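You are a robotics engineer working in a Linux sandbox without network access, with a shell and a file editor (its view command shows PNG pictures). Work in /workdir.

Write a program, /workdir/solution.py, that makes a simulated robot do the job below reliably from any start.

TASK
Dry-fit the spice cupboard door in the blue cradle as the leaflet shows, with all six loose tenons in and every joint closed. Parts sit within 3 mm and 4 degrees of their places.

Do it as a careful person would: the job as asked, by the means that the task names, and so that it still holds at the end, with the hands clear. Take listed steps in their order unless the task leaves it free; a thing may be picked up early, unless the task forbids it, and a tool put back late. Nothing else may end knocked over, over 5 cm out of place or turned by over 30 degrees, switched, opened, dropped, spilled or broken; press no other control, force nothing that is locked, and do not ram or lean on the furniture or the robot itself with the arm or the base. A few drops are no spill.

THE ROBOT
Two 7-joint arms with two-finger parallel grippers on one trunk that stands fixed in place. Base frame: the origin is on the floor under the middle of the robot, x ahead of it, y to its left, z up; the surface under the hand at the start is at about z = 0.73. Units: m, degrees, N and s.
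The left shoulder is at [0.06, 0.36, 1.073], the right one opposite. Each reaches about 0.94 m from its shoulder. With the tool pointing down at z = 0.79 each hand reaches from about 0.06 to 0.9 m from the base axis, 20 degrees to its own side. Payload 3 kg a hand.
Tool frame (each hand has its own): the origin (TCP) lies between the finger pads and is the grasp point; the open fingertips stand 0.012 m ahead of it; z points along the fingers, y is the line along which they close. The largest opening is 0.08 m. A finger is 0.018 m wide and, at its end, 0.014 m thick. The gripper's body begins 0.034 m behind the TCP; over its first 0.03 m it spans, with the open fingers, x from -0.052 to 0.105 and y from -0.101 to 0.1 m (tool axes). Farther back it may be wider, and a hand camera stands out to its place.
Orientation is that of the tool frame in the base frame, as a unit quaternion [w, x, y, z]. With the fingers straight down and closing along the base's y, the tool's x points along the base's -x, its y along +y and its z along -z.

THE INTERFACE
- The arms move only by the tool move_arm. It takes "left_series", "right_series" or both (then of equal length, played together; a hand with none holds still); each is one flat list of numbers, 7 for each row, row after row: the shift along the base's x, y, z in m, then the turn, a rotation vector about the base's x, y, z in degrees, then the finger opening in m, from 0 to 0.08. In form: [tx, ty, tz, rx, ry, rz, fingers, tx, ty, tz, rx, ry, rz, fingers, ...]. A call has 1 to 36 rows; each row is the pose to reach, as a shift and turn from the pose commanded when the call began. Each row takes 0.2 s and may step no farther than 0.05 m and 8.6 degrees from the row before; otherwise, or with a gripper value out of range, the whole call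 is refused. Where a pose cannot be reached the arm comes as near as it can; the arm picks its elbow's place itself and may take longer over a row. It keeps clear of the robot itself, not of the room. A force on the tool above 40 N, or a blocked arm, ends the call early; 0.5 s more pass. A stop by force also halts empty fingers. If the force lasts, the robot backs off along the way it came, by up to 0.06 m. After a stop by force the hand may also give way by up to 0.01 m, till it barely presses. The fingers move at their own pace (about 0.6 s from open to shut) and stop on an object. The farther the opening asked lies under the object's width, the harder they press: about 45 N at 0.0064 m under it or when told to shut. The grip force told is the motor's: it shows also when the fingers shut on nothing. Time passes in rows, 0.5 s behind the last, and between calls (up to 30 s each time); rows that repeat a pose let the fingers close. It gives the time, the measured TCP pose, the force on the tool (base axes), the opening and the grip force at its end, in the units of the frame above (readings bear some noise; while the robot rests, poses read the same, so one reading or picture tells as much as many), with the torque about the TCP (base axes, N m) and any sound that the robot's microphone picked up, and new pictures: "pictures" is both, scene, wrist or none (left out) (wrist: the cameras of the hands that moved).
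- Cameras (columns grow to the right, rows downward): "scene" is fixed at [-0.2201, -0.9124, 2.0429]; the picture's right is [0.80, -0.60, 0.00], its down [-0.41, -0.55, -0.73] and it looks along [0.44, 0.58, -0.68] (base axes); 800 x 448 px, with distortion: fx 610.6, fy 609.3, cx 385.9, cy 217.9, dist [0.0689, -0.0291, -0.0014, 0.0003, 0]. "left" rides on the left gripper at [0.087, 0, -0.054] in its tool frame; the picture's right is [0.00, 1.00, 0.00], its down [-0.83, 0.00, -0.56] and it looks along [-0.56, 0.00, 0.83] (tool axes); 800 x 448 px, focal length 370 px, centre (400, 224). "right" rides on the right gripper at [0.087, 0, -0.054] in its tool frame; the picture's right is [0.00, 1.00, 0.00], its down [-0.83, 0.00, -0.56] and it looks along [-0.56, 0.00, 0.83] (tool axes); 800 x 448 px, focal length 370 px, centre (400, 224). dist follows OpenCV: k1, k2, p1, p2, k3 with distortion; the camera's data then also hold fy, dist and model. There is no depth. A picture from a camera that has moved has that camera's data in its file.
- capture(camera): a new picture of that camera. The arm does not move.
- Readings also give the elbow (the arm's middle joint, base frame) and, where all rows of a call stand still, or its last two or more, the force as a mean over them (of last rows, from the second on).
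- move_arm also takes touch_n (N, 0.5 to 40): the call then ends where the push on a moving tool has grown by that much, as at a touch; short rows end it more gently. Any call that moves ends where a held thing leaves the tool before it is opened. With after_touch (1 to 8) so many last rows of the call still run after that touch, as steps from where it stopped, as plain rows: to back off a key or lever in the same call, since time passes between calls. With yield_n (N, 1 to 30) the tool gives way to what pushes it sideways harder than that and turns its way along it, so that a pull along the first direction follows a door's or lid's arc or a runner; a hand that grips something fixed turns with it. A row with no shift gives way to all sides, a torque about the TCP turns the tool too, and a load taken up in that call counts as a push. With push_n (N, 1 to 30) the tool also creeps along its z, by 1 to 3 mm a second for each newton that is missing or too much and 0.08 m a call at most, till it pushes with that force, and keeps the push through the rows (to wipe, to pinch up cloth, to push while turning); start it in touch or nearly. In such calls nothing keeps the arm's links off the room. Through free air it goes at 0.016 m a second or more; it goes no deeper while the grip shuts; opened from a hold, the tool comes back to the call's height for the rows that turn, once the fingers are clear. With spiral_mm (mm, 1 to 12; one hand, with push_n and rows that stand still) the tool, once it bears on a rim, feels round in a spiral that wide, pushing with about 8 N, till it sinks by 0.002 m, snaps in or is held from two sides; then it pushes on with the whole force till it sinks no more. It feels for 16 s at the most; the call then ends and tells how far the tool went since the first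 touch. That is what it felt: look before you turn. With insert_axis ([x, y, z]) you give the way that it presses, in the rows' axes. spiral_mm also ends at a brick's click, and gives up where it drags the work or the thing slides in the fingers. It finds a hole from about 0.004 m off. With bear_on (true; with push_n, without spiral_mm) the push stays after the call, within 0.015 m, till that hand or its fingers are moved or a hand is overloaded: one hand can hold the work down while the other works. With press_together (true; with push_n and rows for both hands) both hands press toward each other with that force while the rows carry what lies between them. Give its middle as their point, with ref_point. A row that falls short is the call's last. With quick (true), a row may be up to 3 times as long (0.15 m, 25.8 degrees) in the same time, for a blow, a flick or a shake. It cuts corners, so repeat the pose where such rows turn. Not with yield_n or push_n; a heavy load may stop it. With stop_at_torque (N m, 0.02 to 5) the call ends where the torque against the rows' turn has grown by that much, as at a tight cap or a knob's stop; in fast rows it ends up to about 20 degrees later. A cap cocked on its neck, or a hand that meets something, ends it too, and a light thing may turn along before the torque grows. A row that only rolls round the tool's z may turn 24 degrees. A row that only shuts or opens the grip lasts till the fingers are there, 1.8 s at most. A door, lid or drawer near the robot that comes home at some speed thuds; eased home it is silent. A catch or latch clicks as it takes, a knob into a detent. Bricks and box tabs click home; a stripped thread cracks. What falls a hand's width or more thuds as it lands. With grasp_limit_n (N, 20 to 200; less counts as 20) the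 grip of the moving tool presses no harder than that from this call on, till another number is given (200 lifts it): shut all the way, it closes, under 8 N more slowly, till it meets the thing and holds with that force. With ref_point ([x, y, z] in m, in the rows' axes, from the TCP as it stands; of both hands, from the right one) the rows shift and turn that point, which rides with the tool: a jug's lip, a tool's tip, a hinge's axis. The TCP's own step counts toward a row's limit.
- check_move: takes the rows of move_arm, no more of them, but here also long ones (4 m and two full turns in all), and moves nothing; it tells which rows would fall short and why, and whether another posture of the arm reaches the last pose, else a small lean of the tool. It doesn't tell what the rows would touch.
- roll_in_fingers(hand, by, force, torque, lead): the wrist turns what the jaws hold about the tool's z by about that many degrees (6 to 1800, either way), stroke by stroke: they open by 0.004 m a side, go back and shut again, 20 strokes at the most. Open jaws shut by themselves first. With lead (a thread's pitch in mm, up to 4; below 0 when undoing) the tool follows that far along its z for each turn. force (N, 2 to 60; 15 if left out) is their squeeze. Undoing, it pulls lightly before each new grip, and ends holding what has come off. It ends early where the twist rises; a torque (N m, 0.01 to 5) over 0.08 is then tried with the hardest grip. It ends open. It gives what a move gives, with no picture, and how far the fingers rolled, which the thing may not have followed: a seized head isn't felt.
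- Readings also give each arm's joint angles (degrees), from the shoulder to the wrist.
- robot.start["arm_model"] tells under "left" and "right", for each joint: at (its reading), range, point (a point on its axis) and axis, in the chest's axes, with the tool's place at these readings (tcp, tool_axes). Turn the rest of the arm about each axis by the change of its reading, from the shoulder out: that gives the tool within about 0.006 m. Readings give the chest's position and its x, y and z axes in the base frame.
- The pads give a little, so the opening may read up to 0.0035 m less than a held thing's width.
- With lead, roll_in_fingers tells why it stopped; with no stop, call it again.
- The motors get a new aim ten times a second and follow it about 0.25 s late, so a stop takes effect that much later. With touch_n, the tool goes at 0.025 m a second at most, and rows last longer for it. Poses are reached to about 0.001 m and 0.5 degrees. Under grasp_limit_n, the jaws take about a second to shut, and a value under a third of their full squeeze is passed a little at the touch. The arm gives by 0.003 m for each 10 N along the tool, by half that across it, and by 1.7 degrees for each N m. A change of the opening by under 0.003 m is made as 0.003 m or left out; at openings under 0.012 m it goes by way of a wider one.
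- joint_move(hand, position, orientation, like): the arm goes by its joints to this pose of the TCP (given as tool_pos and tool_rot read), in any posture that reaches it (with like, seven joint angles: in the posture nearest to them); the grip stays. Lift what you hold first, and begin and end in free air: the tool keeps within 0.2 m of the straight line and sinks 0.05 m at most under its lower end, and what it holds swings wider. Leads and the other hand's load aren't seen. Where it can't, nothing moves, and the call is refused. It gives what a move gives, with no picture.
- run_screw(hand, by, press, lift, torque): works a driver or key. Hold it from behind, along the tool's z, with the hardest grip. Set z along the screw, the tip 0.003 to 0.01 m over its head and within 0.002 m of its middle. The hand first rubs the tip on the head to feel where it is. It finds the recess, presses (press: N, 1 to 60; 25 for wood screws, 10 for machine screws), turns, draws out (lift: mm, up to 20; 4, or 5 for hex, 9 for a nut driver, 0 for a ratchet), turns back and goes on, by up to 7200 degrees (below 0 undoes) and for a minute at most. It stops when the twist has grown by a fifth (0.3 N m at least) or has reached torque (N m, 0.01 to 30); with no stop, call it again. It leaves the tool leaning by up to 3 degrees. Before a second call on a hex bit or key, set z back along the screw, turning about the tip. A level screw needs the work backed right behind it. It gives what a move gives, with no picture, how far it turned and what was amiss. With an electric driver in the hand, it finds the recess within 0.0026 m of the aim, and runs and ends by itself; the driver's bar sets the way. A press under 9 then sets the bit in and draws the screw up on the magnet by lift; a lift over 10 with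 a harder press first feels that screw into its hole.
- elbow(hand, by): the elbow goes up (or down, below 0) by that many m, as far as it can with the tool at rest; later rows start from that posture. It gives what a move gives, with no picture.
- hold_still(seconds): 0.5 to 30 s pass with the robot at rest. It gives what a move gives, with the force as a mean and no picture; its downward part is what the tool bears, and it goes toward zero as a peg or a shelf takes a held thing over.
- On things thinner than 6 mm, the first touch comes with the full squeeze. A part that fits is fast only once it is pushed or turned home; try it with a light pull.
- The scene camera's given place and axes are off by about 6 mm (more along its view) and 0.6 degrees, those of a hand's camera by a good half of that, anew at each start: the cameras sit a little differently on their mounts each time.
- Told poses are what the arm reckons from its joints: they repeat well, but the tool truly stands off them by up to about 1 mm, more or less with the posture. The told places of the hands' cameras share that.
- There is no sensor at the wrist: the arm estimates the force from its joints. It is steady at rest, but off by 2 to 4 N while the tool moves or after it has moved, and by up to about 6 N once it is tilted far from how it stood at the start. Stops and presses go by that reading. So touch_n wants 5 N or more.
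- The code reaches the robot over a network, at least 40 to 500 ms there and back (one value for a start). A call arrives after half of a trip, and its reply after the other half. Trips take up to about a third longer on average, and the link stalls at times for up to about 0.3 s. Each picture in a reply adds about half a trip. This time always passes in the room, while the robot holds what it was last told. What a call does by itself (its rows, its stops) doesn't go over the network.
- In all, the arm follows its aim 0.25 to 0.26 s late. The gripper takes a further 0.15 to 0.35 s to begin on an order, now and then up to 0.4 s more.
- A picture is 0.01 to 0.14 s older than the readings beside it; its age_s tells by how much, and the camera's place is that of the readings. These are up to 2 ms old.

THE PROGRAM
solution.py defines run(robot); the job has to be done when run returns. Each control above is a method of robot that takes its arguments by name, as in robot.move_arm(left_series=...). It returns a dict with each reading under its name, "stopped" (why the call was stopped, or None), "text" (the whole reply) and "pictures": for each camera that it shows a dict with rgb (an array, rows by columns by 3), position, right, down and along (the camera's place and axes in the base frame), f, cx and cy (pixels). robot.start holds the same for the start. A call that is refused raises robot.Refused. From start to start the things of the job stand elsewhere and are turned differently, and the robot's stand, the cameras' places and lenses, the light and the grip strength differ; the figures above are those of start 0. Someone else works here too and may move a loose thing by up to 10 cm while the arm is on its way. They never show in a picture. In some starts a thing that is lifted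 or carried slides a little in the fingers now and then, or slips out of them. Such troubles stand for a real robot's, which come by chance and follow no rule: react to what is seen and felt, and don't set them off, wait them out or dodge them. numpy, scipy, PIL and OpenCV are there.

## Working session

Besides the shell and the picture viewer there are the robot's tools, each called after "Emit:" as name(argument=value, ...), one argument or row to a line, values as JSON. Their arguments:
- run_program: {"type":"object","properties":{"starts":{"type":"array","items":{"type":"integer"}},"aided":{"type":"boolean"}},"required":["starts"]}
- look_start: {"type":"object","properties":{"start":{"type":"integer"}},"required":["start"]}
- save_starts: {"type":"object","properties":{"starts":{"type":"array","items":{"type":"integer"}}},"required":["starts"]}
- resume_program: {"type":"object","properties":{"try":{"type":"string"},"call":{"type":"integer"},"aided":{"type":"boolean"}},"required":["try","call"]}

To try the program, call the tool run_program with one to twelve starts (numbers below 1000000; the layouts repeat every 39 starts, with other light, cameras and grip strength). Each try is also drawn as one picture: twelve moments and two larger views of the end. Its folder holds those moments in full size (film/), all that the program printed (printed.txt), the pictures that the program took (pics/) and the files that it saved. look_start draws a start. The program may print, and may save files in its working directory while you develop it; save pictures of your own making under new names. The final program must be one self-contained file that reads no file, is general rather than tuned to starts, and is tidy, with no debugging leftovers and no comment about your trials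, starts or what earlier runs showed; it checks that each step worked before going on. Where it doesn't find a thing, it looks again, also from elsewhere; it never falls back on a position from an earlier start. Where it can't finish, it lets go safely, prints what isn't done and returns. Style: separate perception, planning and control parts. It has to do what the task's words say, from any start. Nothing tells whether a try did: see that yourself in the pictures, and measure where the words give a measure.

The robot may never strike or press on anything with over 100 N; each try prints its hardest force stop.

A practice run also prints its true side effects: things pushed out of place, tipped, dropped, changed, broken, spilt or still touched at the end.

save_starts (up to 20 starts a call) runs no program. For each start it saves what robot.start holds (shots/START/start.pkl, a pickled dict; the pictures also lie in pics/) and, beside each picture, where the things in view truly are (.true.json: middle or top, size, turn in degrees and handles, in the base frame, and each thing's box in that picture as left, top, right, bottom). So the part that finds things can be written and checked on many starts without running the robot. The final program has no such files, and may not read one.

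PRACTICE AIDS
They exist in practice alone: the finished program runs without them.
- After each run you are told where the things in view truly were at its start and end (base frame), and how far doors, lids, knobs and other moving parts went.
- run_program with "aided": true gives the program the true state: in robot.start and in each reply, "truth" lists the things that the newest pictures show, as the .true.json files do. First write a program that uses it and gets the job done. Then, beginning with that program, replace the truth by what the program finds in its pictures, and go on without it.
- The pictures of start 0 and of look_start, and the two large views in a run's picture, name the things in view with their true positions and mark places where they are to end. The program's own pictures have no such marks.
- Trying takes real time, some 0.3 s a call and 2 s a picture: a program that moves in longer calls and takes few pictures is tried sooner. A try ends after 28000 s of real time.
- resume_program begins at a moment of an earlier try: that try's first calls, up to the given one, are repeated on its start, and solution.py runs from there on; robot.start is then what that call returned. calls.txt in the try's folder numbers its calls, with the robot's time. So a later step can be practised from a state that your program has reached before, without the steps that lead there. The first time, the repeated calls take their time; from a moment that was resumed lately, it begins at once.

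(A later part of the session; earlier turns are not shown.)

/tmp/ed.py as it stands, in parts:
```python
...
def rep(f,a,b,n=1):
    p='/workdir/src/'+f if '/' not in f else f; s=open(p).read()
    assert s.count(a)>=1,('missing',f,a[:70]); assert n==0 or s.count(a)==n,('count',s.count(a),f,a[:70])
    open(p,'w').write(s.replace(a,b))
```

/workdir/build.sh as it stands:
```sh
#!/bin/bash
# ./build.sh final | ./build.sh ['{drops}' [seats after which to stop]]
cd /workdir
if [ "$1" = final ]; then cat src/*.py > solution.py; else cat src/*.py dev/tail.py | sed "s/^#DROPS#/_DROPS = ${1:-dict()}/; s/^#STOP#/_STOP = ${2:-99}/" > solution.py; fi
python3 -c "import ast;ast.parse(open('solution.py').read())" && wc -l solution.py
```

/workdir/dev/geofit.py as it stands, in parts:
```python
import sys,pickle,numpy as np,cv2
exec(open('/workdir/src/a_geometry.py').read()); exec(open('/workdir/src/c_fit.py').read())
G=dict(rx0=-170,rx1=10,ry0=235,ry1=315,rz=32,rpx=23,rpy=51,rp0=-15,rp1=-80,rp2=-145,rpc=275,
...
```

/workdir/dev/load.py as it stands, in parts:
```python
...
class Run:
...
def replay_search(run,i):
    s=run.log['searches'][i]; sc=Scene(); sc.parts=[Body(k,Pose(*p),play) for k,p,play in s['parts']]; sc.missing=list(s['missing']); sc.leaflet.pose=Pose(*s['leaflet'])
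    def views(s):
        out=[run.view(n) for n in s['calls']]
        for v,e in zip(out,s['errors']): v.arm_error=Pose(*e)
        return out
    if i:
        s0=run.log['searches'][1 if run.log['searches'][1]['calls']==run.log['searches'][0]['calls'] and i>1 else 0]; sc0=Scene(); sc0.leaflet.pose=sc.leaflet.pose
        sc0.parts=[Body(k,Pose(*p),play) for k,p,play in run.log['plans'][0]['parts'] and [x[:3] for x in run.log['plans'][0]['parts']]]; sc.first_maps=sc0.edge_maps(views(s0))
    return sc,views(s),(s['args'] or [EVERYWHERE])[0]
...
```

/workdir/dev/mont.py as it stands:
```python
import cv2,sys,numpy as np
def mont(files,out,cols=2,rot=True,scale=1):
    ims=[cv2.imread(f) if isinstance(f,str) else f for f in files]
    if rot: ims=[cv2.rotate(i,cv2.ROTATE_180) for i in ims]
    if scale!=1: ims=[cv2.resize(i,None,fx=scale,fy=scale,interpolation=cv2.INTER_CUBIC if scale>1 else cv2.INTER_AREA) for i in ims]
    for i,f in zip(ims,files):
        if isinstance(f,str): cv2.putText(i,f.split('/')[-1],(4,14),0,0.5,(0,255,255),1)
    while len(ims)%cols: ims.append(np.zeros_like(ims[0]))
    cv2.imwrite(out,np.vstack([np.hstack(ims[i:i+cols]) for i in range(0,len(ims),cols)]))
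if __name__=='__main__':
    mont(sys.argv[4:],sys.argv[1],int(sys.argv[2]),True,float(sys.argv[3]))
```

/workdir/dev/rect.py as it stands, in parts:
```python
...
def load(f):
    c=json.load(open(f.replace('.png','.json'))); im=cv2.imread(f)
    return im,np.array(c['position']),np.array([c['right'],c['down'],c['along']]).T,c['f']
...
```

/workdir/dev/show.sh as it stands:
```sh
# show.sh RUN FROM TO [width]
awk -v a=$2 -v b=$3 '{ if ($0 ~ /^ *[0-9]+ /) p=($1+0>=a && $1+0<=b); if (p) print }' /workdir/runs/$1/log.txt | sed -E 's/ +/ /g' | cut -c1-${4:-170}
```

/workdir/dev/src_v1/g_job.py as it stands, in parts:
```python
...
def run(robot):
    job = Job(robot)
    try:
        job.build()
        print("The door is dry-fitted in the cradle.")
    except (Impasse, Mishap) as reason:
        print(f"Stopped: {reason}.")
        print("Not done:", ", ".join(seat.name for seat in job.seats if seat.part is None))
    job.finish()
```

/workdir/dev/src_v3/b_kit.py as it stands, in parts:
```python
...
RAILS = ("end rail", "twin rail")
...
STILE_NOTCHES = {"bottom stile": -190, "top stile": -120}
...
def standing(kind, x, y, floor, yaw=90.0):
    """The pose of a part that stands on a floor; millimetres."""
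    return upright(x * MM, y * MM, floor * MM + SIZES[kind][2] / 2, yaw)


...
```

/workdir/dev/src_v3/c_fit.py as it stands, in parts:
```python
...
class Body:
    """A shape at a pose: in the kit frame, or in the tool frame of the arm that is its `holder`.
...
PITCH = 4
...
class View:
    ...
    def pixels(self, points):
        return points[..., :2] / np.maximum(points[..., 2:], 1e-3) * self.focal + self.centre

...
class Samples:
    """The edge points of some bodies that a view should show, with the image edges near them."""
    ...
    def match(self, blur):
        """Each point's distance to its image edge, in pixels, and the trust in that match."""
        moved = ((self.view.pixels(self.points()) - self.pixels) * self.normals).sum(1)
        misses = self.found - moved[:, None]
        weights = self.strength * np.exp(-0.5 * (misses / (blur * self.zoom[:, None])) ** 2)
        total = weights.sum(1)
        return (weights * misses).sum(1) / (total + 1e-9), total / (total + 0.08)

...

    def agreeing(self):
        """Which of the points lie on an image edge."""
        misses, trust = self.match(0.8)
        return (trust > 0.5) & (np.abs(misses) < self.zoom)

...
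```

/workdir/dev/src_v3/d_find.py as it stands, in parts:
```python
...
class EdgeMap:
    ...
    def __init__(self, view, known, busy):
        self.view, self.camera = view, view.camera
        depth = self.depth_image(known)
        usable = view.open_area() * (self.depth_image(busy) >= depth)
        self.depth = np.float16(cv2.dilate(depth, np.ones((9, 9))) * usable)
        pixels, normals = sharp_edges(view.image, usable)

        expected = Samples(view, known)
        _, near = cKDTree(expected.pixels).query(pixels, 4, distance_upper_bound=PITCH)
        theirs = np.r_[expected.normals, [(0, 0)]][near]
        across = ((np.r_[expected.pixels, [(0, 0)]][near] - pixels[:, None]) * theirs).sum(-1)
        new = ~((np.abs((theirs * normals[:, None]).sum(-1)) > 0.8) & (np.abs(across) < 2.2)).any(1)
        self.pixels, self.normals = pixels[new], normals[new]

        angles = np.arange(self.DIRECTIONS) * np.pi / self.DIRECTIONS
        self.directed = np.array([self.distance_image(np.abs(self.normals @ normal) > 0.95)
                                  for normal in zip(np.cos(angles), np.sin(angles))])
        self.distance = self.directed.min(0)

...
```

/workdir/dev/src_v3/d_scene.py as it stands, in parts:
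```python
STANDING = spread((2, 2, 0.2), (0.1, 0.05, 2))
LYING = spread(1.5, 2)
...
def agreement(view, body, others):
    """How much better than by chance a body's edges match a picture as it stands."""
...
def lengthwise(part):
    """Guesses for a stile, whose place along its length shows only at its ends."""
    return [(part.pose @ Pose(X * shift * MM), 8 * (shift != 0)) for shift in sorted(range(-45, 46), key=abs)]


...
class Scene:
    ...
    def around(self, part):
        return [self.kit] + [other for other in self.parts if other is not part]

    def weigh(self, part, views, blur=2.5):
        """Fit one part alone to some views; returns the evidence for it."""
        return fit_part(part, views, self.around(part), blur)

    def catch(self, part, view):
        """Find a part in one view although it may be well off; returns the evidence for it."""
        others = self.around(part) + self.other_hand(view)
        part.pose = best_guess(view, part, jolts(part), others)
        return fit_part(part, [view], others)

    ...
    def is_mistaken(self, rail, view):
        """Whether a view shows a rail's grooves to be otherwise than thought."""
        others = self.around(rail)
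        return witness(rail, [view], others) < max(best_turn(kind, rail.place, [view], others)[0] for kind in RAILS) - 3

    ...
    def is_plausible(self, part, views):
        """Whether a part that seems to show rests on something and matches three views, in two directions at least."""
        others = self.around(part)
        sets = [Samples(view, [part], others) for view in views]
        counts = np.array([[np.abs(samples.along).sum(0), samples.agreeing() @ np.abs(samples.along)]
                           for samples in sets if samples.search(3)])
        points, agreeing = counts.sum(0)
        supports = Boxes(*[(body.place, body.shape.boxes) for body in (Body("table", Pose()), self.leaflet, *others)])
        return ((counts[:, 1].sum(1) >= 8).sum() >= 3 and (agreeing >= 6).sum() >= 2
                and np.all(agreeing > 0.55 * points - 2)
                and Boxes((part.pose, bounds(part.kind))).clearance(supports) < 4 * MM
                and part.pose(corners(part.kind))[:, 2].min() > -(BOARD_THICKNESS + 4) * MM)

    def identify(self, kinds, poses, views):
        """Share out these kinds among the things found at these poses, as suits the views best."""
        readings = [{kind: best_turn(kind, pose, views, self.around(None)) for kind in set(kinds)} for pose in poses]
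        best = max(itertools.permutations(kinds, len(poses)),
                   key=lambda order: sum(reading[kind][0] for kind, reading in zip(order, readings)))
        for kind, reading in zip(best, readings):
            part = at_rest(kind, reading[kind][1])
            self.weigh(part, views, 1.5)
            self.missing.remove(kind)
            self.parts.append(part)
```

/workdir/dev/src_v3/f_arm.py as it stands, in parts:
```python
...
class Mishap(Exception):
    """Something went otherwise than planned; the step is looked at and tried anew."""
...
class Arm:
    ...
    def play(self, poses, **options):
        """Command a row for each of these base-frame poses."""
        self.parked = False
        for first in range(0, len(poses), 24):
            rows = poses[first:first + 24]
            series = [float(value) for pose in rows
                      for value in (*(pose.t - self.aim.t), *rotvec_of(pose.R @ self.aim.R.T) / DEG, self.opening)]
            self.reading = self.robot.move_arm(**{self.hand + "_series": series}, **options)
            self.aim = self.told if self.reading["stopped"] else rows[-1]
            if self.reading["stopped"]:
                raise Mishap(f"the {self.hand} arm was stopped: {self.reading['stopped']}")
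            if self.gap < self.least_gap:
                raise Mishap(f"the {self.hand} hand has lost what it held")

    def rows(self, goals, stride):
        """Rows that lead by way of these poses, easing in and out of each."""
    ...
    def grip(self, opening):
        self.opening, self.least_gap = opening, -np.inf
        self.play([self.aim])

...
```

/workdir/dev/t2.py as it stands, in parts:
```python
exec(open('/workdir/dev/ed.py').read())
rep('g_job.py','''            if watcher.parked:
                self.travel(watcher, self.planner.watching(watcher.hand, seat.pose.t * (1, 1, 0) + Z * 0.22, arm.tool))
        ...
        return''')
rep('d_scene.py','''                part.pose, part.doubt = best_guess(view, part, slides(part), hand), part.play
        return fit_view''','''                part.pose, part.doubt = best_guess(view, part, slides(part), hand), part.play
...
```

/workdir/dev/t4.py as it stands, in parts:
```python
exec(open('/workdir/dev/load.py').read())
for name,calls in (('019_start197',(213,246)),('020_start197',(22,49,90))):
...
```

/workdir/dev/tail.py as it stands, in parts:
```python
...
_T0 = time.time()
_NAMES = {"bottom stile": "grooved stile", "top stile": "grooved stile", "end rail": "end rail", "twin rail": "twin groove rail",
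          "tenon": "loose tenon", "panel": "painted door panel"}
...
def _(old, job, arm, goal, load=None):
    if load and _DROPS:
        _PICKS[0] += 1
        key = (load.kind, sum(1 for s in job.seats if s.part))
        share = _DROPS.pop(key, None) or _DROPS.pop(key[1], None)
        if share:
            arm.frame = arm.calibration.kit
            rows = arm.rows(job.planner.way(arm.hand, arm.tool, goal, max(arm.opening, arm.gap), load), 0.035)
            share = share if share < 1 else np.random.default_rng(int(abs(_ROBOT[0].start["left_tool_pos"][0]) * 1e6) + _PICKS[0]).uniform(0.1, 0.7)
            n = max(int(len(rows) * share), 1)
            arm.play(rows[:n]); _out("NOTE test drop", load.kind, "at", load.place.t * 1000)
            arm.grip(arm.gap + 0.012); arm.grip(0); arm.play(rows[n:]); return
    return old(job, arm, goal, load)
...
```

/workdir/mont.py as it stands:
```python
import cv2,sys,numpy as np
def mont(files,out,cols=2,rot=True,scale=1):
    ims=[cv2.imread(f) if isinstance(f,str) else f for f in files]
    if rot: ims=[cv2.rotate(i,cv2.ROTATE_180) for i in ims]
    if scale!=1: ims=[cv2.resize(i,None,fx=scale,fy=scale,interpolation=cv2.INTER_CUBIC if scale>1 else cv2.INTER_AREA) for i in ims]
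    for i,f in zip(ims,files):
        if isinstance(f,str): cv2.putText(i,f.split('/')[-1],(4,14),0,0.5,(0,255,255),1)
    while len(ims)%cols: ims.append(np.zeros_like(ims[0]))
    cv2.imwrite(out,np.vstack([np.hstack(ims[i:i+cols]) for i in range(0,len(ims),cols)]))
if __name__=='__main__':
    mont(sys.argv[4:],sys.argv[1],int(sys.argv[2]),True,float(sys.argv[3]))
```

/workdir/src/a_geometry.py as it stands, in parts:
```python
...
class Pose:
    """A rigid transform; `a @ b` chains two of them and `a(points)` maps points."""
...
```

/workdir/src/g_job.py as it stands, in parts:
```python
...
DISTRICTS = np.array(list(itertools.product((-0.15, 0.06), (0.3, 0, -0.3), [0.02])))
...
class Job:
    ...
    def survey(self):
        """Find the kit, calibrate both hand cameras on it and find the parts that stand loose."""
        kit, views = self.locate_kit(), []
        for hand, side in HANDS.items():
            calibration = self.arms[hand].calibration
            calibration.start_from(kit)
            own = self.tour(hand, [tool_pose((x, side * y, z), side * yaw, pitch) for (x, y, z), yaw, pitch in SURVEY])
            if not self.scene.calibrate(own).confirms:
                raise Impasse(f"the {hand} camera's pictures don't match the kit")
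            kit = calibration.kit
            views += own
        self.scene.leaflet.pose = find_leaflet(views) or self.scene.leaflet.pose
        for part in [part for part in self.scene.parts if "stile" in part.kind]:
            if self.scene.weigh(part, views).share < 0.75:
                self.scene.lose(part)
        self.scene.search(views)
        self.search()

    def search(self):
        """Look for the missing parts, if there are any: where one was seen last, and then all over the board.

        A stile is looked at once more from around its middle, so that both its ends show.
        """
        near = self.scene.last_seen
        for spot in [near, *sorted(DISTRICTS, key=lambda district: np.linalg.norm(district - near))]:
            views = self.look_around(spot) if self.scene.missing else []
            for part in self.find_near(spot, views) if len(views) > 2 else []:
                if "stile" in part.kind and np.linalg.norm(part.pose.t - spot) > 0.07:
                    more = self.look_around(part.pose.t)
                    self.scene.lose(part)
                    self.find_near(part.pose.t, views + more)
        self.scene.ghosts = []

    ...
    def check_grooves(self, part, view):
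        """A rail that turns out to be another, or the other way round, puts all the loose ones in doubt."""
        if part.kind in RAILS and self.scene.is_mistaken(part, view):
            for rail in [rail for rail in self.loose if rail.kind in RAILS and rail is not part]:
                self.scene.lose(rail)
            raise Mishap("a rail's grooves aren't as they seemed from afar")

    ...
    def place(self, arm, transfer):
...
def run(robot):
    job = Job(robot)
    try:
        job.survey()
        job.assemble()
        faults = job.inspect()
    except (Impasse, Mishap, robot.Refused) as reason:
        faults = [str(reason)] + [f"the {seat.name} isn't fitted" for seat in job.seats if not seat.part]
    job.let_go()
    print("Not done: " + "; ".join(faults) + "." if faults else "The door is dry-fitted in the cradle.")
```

View /workdir/v/ph.png

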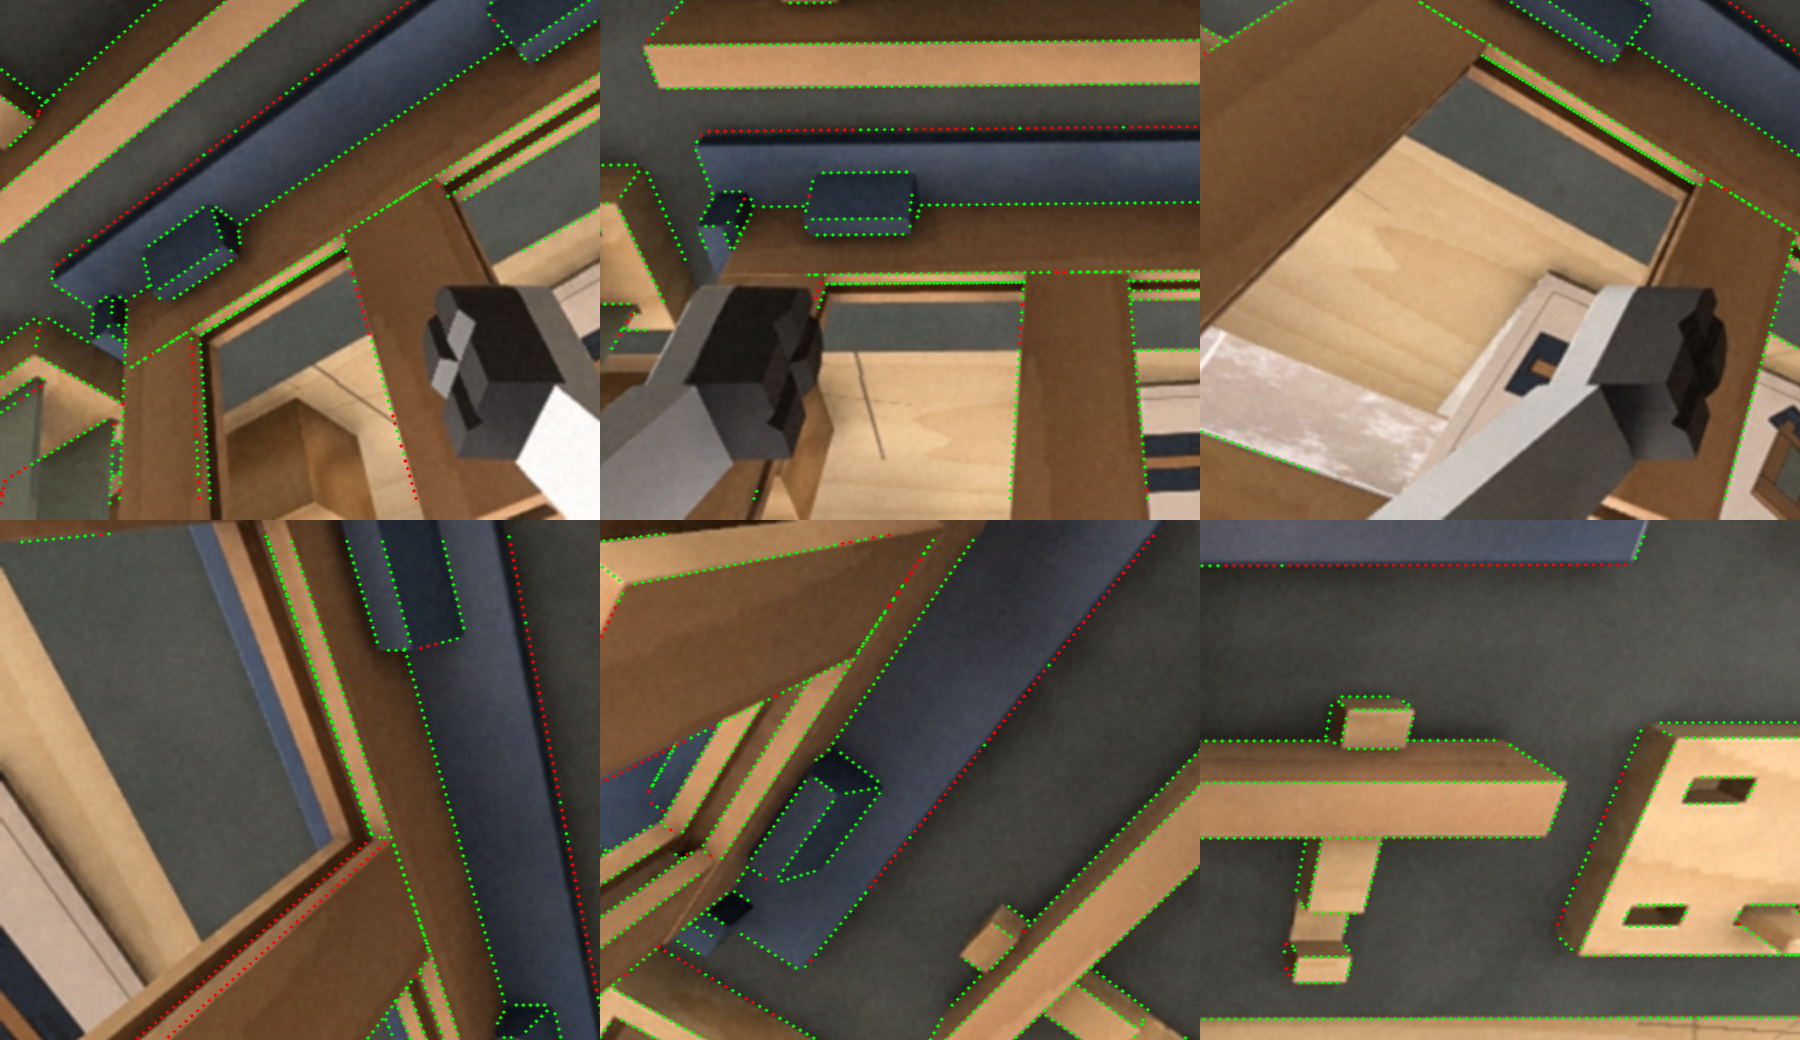

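```bash
cd /workdir && cp -r src dev/src_v4 && python3 - <<'E'
exec(open('/workdir/dev/ed.py').read())
rep('c_fit.py','''    def agreeing(self):
''','''    def explains(self, pixels, normals):
        """Which of some edge pixels, with these normals, lie on the edges that are sampled here."""
        _, near = cKDTree(self.pixels).query(pixels, 4, distance_upper_bound=PITCH)
        own = np.r_[self.normals, [(0, 0)]][near]
        across = ((np.r_[self.pixels, [(0, 0)]][near] - pixels[:, None]) * own).sum(-1)
        return ((np.abs((own * normals[:, None]).sum(-1)) > 0.8) & (np.abs(across) < 2.2)).any(1)

    def agreeing(self):
''')
rep('d_find.py','''
        expected = Samples(view, known)
        _, near = cKDTree(expected.pixels).query(pixels, 4, distance_upper_bound=PITCH)
        theirs = np.r_[expected.normals, [(0, 0)]][near]
        across = ((np.r_[expected.pixels, [(0, 0)]][near] - pixels[:, None]) * theirs).sum(-1)
        new = ~((np.abs((theirs * normals[:, None]).sum(-1)) > 0.8) & (np.abs(across) < 2.2)).any(1)
''','''        new = ~Samples(view, known).explains(pixels, normals)
''')
rep('d_scene.py','''        """Whether a part that seems to show rests on something and matches three views, in two directions at least."""
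        others = self.around(part)
        sets = [Samples(view, [part], others) for view in views]
        counts = np.array([[np.abs(samples.along).sum(0), samples.agreeing() @ np.abs(samples.along)]
                           for samples in sets if samples.search(3)])
''','''        """Whether a part that seems to show rests on something and matches three views, in two directions at least.

        Edges that would be there without it don't count.
        """
        others, counts = self.around(part), np.zeros((len(views), 2, 3))
        for view, count in zip(views, counts):
            samples = Samples(view, [part], others)
            if samples.search(3):
                new = ~Samples(view, others).explains(samples.pixels, samples.normals)
                count[:] = np.array([new, new & samples.agreeing()]) @ np.abs(samples.along)
''')
rep('d_scene.py','''    def catch(self, part, view):
''','''    def align(self, stile, views):
        """Fit a stile to some views although it may be well off along its length; returns the evidence for it."""
        others = self.around(stile)
        self.weigh(stile, views)
        stile.pose, _ = max(lengthwise(stile), key=lambda guess: sum(
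            agreement(view, Body(stile.kind, guess[0]), others) for view in views) - guess[1])
        return self.weigh(stile, views)

    def catch(self, part, view):
''')
rep('d_scene.py','''            self.weigh(part, views, 1.5)
''','''            self.align(part, views) if "stile" in kind else self.weigh(part, views, 1.5)
''')
rep('g_job.py','''            if self.scene.weigh(part, views).share < 0.75:''','''            if self.scene.align(part, views).share < 0.75:''')
rep('g_job.py','''        if part.kind in RAILS and self.scene.is_mistaken(part, view):''','''        if part.kind in RAILS and part.place.lean < 30 and self.scene.is_mistaken(part, view):''')
rep('g_job.py','''        near = self.scene.last_seen
        for spot in [near, *sorted(DISTRICTS, key=lambda district: np.linalg.norm(district - near))]:
''','''        near = self.scene.last_seen
        spots = [*DISTRICTS, *[seat.pose.t for seat in self.open_seats or [] if seat.pose.t[2] > 0.1]]
        for spot in [near, *sorted(spots, key=lambda spot: np.linalg.norm((spot - near)[:2]))]:
''')
rep('g_job.py','''and then all over the board.''','''then all over board and door.''')
rep('f_arm.py','''            self.reading = self.robot.move_arm(**{self.hand + "_series": series}, **options)
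''','''            try:
                self.reading = self.robot.move_arm(**{self.hand + "_series": series}, **options)
            except self.robot.Refused as refusal:
                raise Mishap(f"the {self.hand} arm refused a move: {refusal}") from refusal
''')
rep('g_job.py','''    except (Impasse, Mishap, robot.Refused) as reason:''','''    except (Impasse, Mishap) as reason:''')
rep('/workdir/dev/tail.py','''arm.grip(0); arm.play(rows[n:]); return''','''arm.grip(0); raise Mishap("test drop")''')
E
export OMP_NUM_THREADS=1 OPENBLAS_NUM_THREADS=1
cat > /tmp/al.py <<'E'
exec(open('/workdir/dev/load.py').read())
for name in sys.argv[1:]:
    r=Run(name); sc,views,region=replay_search(r,0)
    T=[t for c in [r.log['start']]+[c[2] for c in r.log['calls'][:30]] for t in c.get('truth',[]) if t['name']=='grooved stile']
    out=[]
    for p in sc.parts:
        if 'stile' in p.kind:
            p.pose=standing(p.kind,STILE_NOTCHES[p.kind],0,4); p.play=STANDING
            t0=time.time(); e=sc.align(p,views)
            c=min((np.array(t['centre'])-r.origin for t in T),key=lambda c:np.linalg.norm(c-p.pose.t))
            out.append('%s %s true %s %.2f %.0fs'%(p.kind[:3],(p.pose.t[:2]*1000).round(1),(c[:2]*1000).round(1),e.share,time.time()-t0))
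    print(name,out)
E
python3 /tmp/al.py 022_start209 022_start210 022_start211 022_start212 022_start213 022_start214 & python3 /tmp/al.py 022_start215 022_start216 022_start217 022_start218 022_start219 022_start220; wait
```

```text
022_start215 ['bot [-190.3   -0. ] true [-190.    0.] 0.95 3s', 'top [-120.2    0.1] true [-120.    0.] 0.91 2s']
022_start216 ['bot [-190.3   -0.1] true [-190.    0.] 0.97 3s', 'top [-120.2    0.1] true [-120.    0.] 0.98 3s']
022_start217 ['bot [-190.3    0. ] true [-190.    0.] 0.95 3s', 'top [-120.1    0.1] true [-120.    0.] 0.98 2s']
022_start218 ['top [-120.2    0.1] true [-120.    0.] 0.98 2s']
022_start219 ['bot [-190.3    0. ] true [-190.    0.] 0.97 4s', 'top [-120.2   -0. ] true [-120.    0.] 0.98 3s']
022_start220 ['bot [-190.3   -0. ] true [-190.    0.] 0.99 4s', 'top [-120.2   -0. ] true [-120.    0.] 0.98 3s']
022_start209 ['bot [-190.3   -0. ] true [-190.    0.] 0.95 2s', 'top [-120.2    0.1] true [-120.    0.] 0.97 2s']
022_start210 ['bot [-190.2  -14.1] true [-190.  -14.] 0.99 4s', 'top [-120.2    0.1] true [-120.    0.] 0.98 3s']
022_start211 ['bot [-190.3    0. ] true [-190.    0.] 0.96 4s', 'top [-120.2    0.1] true [-120.    0.] 0.98 3s']
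022_start212 ['bot [-190.3   -0. ] true [-189.    0.] 0.96 3s', 'top [-120.1    0.1] true [-119.    0.] 0.98 3s']
022_start213 ['bot [-190.4   -0. ] true [-190.    0.] 0.98 4s', 'top [-120.2   -0. ] true [-120.    0.] 0.97 3s']
022_start214 ['bot [-190.4   -0. ] true [-190.    0.] 0.96 4s', 'top [-120.2    0.1] true [-120.    0.] 0.96 3s']
```

```bash
cd /workdir && export OMP_NUM_THREADS=1 OPENBLAS_NUM_THREADS=1
cat > dev/plaus.py <<'E'
exec(open('/workdir/dev/load.py').read())
import re,ast
for name in sys.argv[1:]:
    r=Run(name)
    for line in open(r.dir+'/log.txt'):
        m=re.match(r'\s*(\d+) search \d+ views \d+s (\[\(.*\)\]) missing',line)
        if not m: continue
        call=int(m[1]); found=ast.literal_eval(m[2])
        cand=[k for k,s in enumerate(r.log['searches']) if s['calls'] and call-3<=s['calls'][-1]<=call and all(f[0] in s['missing'] for f in found)]
        if not cand: continue
        sc,views,region=replay_search(r,cand[0])
        later=[p for p in r.log['plans'] if p['call']>=call]
        if not later: continue
        bodies=[]
        for f in found:
            c=[Body(k,Pose(*p),LYING) for k,p,_,_ in later[0]['parts'] if k==f[0] and np.linalg.norm(p[0]*1000-f[1])<3]
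            if c and not sc.is_plausible(c[0],views): print(name,call,'REJECT',f)
            elif c: print(name,call,'ok',f[:2],f[4] if 'err' not in f[4] else '')
E
python3 dev/plaus.py 022_start{209,210,211,212,213,214} 019_start{197,198,201,203,204,205} > /tmp/p1.txt 2>&1 & python3 dev/plaus.py 022_start{215,216,217,218,219,220} 019_start{206,207,208} 018_start{157,160,161,163,173} > /tmp/p2.txt 2>&1; wait; cat /tmp/p1.txt /tmp/p2.txt | grep -c ' ok '; cat /tmp/p1.txt /tmp/p2.txt | grep -v ' ok '; cat /tmp/p1.txt /tmp/p2.txt | grep ' ok ' | grep -i "panel\|tenon"
```

```text
150
022_start212 437 REJECT ('panel', [-2.0, -67.0, 125.0], 89, 2, '')
022_start212 484 REJECT ('panel', [-3.0, -68.0, 125.0], 90, 3, '')
022_start212 530 REJECT ('panel', [-1.0, -67.0, 126.0], 90, 0, '')
022_start212 581 REJECT ('panel', [-1.0, -68.0, 126.0], 90, 0, '')
022_start212 632 REJECT ('panel', [-1.0, -67.0, 126.0], 90, 0, '')
022_start212 706 REJECT ('panel', [-2.0, -67.0, 126.0], 90, 1, '')
022_start212 753 REJECT ('panel', [-1.0, -68.0, 126.0], 90, 0, '')
022_start212 804 REJECT ('panel', [-3.0, -68.0, 125.0], 90, 3, '')
022_start217 432 REJECT ('panel', [-15.0, -293.0, 74.0], 90, 8, ' err[-2.2 -3.   1. ] yaw+0 tilt2')
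022_start218 479 REJECT ('panel', [7.0, -70.0, 127.0], 94, 5, '')
022_start218 560 REJECT ('tenon', [-179.0, -300.0, 27.0], -47, 55, ' err[ 0.6 -8.1  2.9] yaw+43 tilt0')
022_start218 586 REJECT ('panel', [2.0, 71.0, 127.0], 90, 2, '')
022_start218 632 REJECT ('panel', [5.0, 69.0, 125.0], 90, 2, '')
022_start218 678 REJECT ('panel', [2.0, 70.0, 125.0], 90, 4, '')
022_start218 725 REJECT ('panel', [4.0, 69.0, 125.0], 91, 2, '')
022_start218 772 REJECT ('panel', [4.0, 74.0, 126.0], 92, 5, '')
022_start220 291 REJECT ('twin rail', [-3.0, -3.0, 122.0], 87, 12, '')
022_start220 545 REJECT ('panel', [1.0, -69.0, 126.0], 90, 2, '')
022_start220 593 REJECT ('panel', [-0.0, -68.0, 125.0], 91, 1, '')
022_start220 638 REJECT ('panel', [-0.0, -67.0, 126.0], 90, 1, '')
022_start220 684 REJECT ('panel', [-0.0, -68.0, 125.0], 90, 1, '')
022_start220 729 REJECT ('panel', [-0.0, -67.0, 125.0], 90, 1, '')
022_start220 823 REJECT ('panel', [3.0, 70.0, 128.0], 92, 2, '')
022_start214 492 ok ('panel', [-5.0, -291.0, 73.0]) 
019_start197 74 ok ('tenon', [-180.0, -244.0, 23.0]) 
022_start215 72 ok ('tenon', [-181.0, -245.0, 24.0]) 
018_start173 121 ok ('tenon', [-75.0, -194.0, 11.0]) 
```

```bash
cd /workdir && ./build.sh final
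```

```text
2538 solution.py
```

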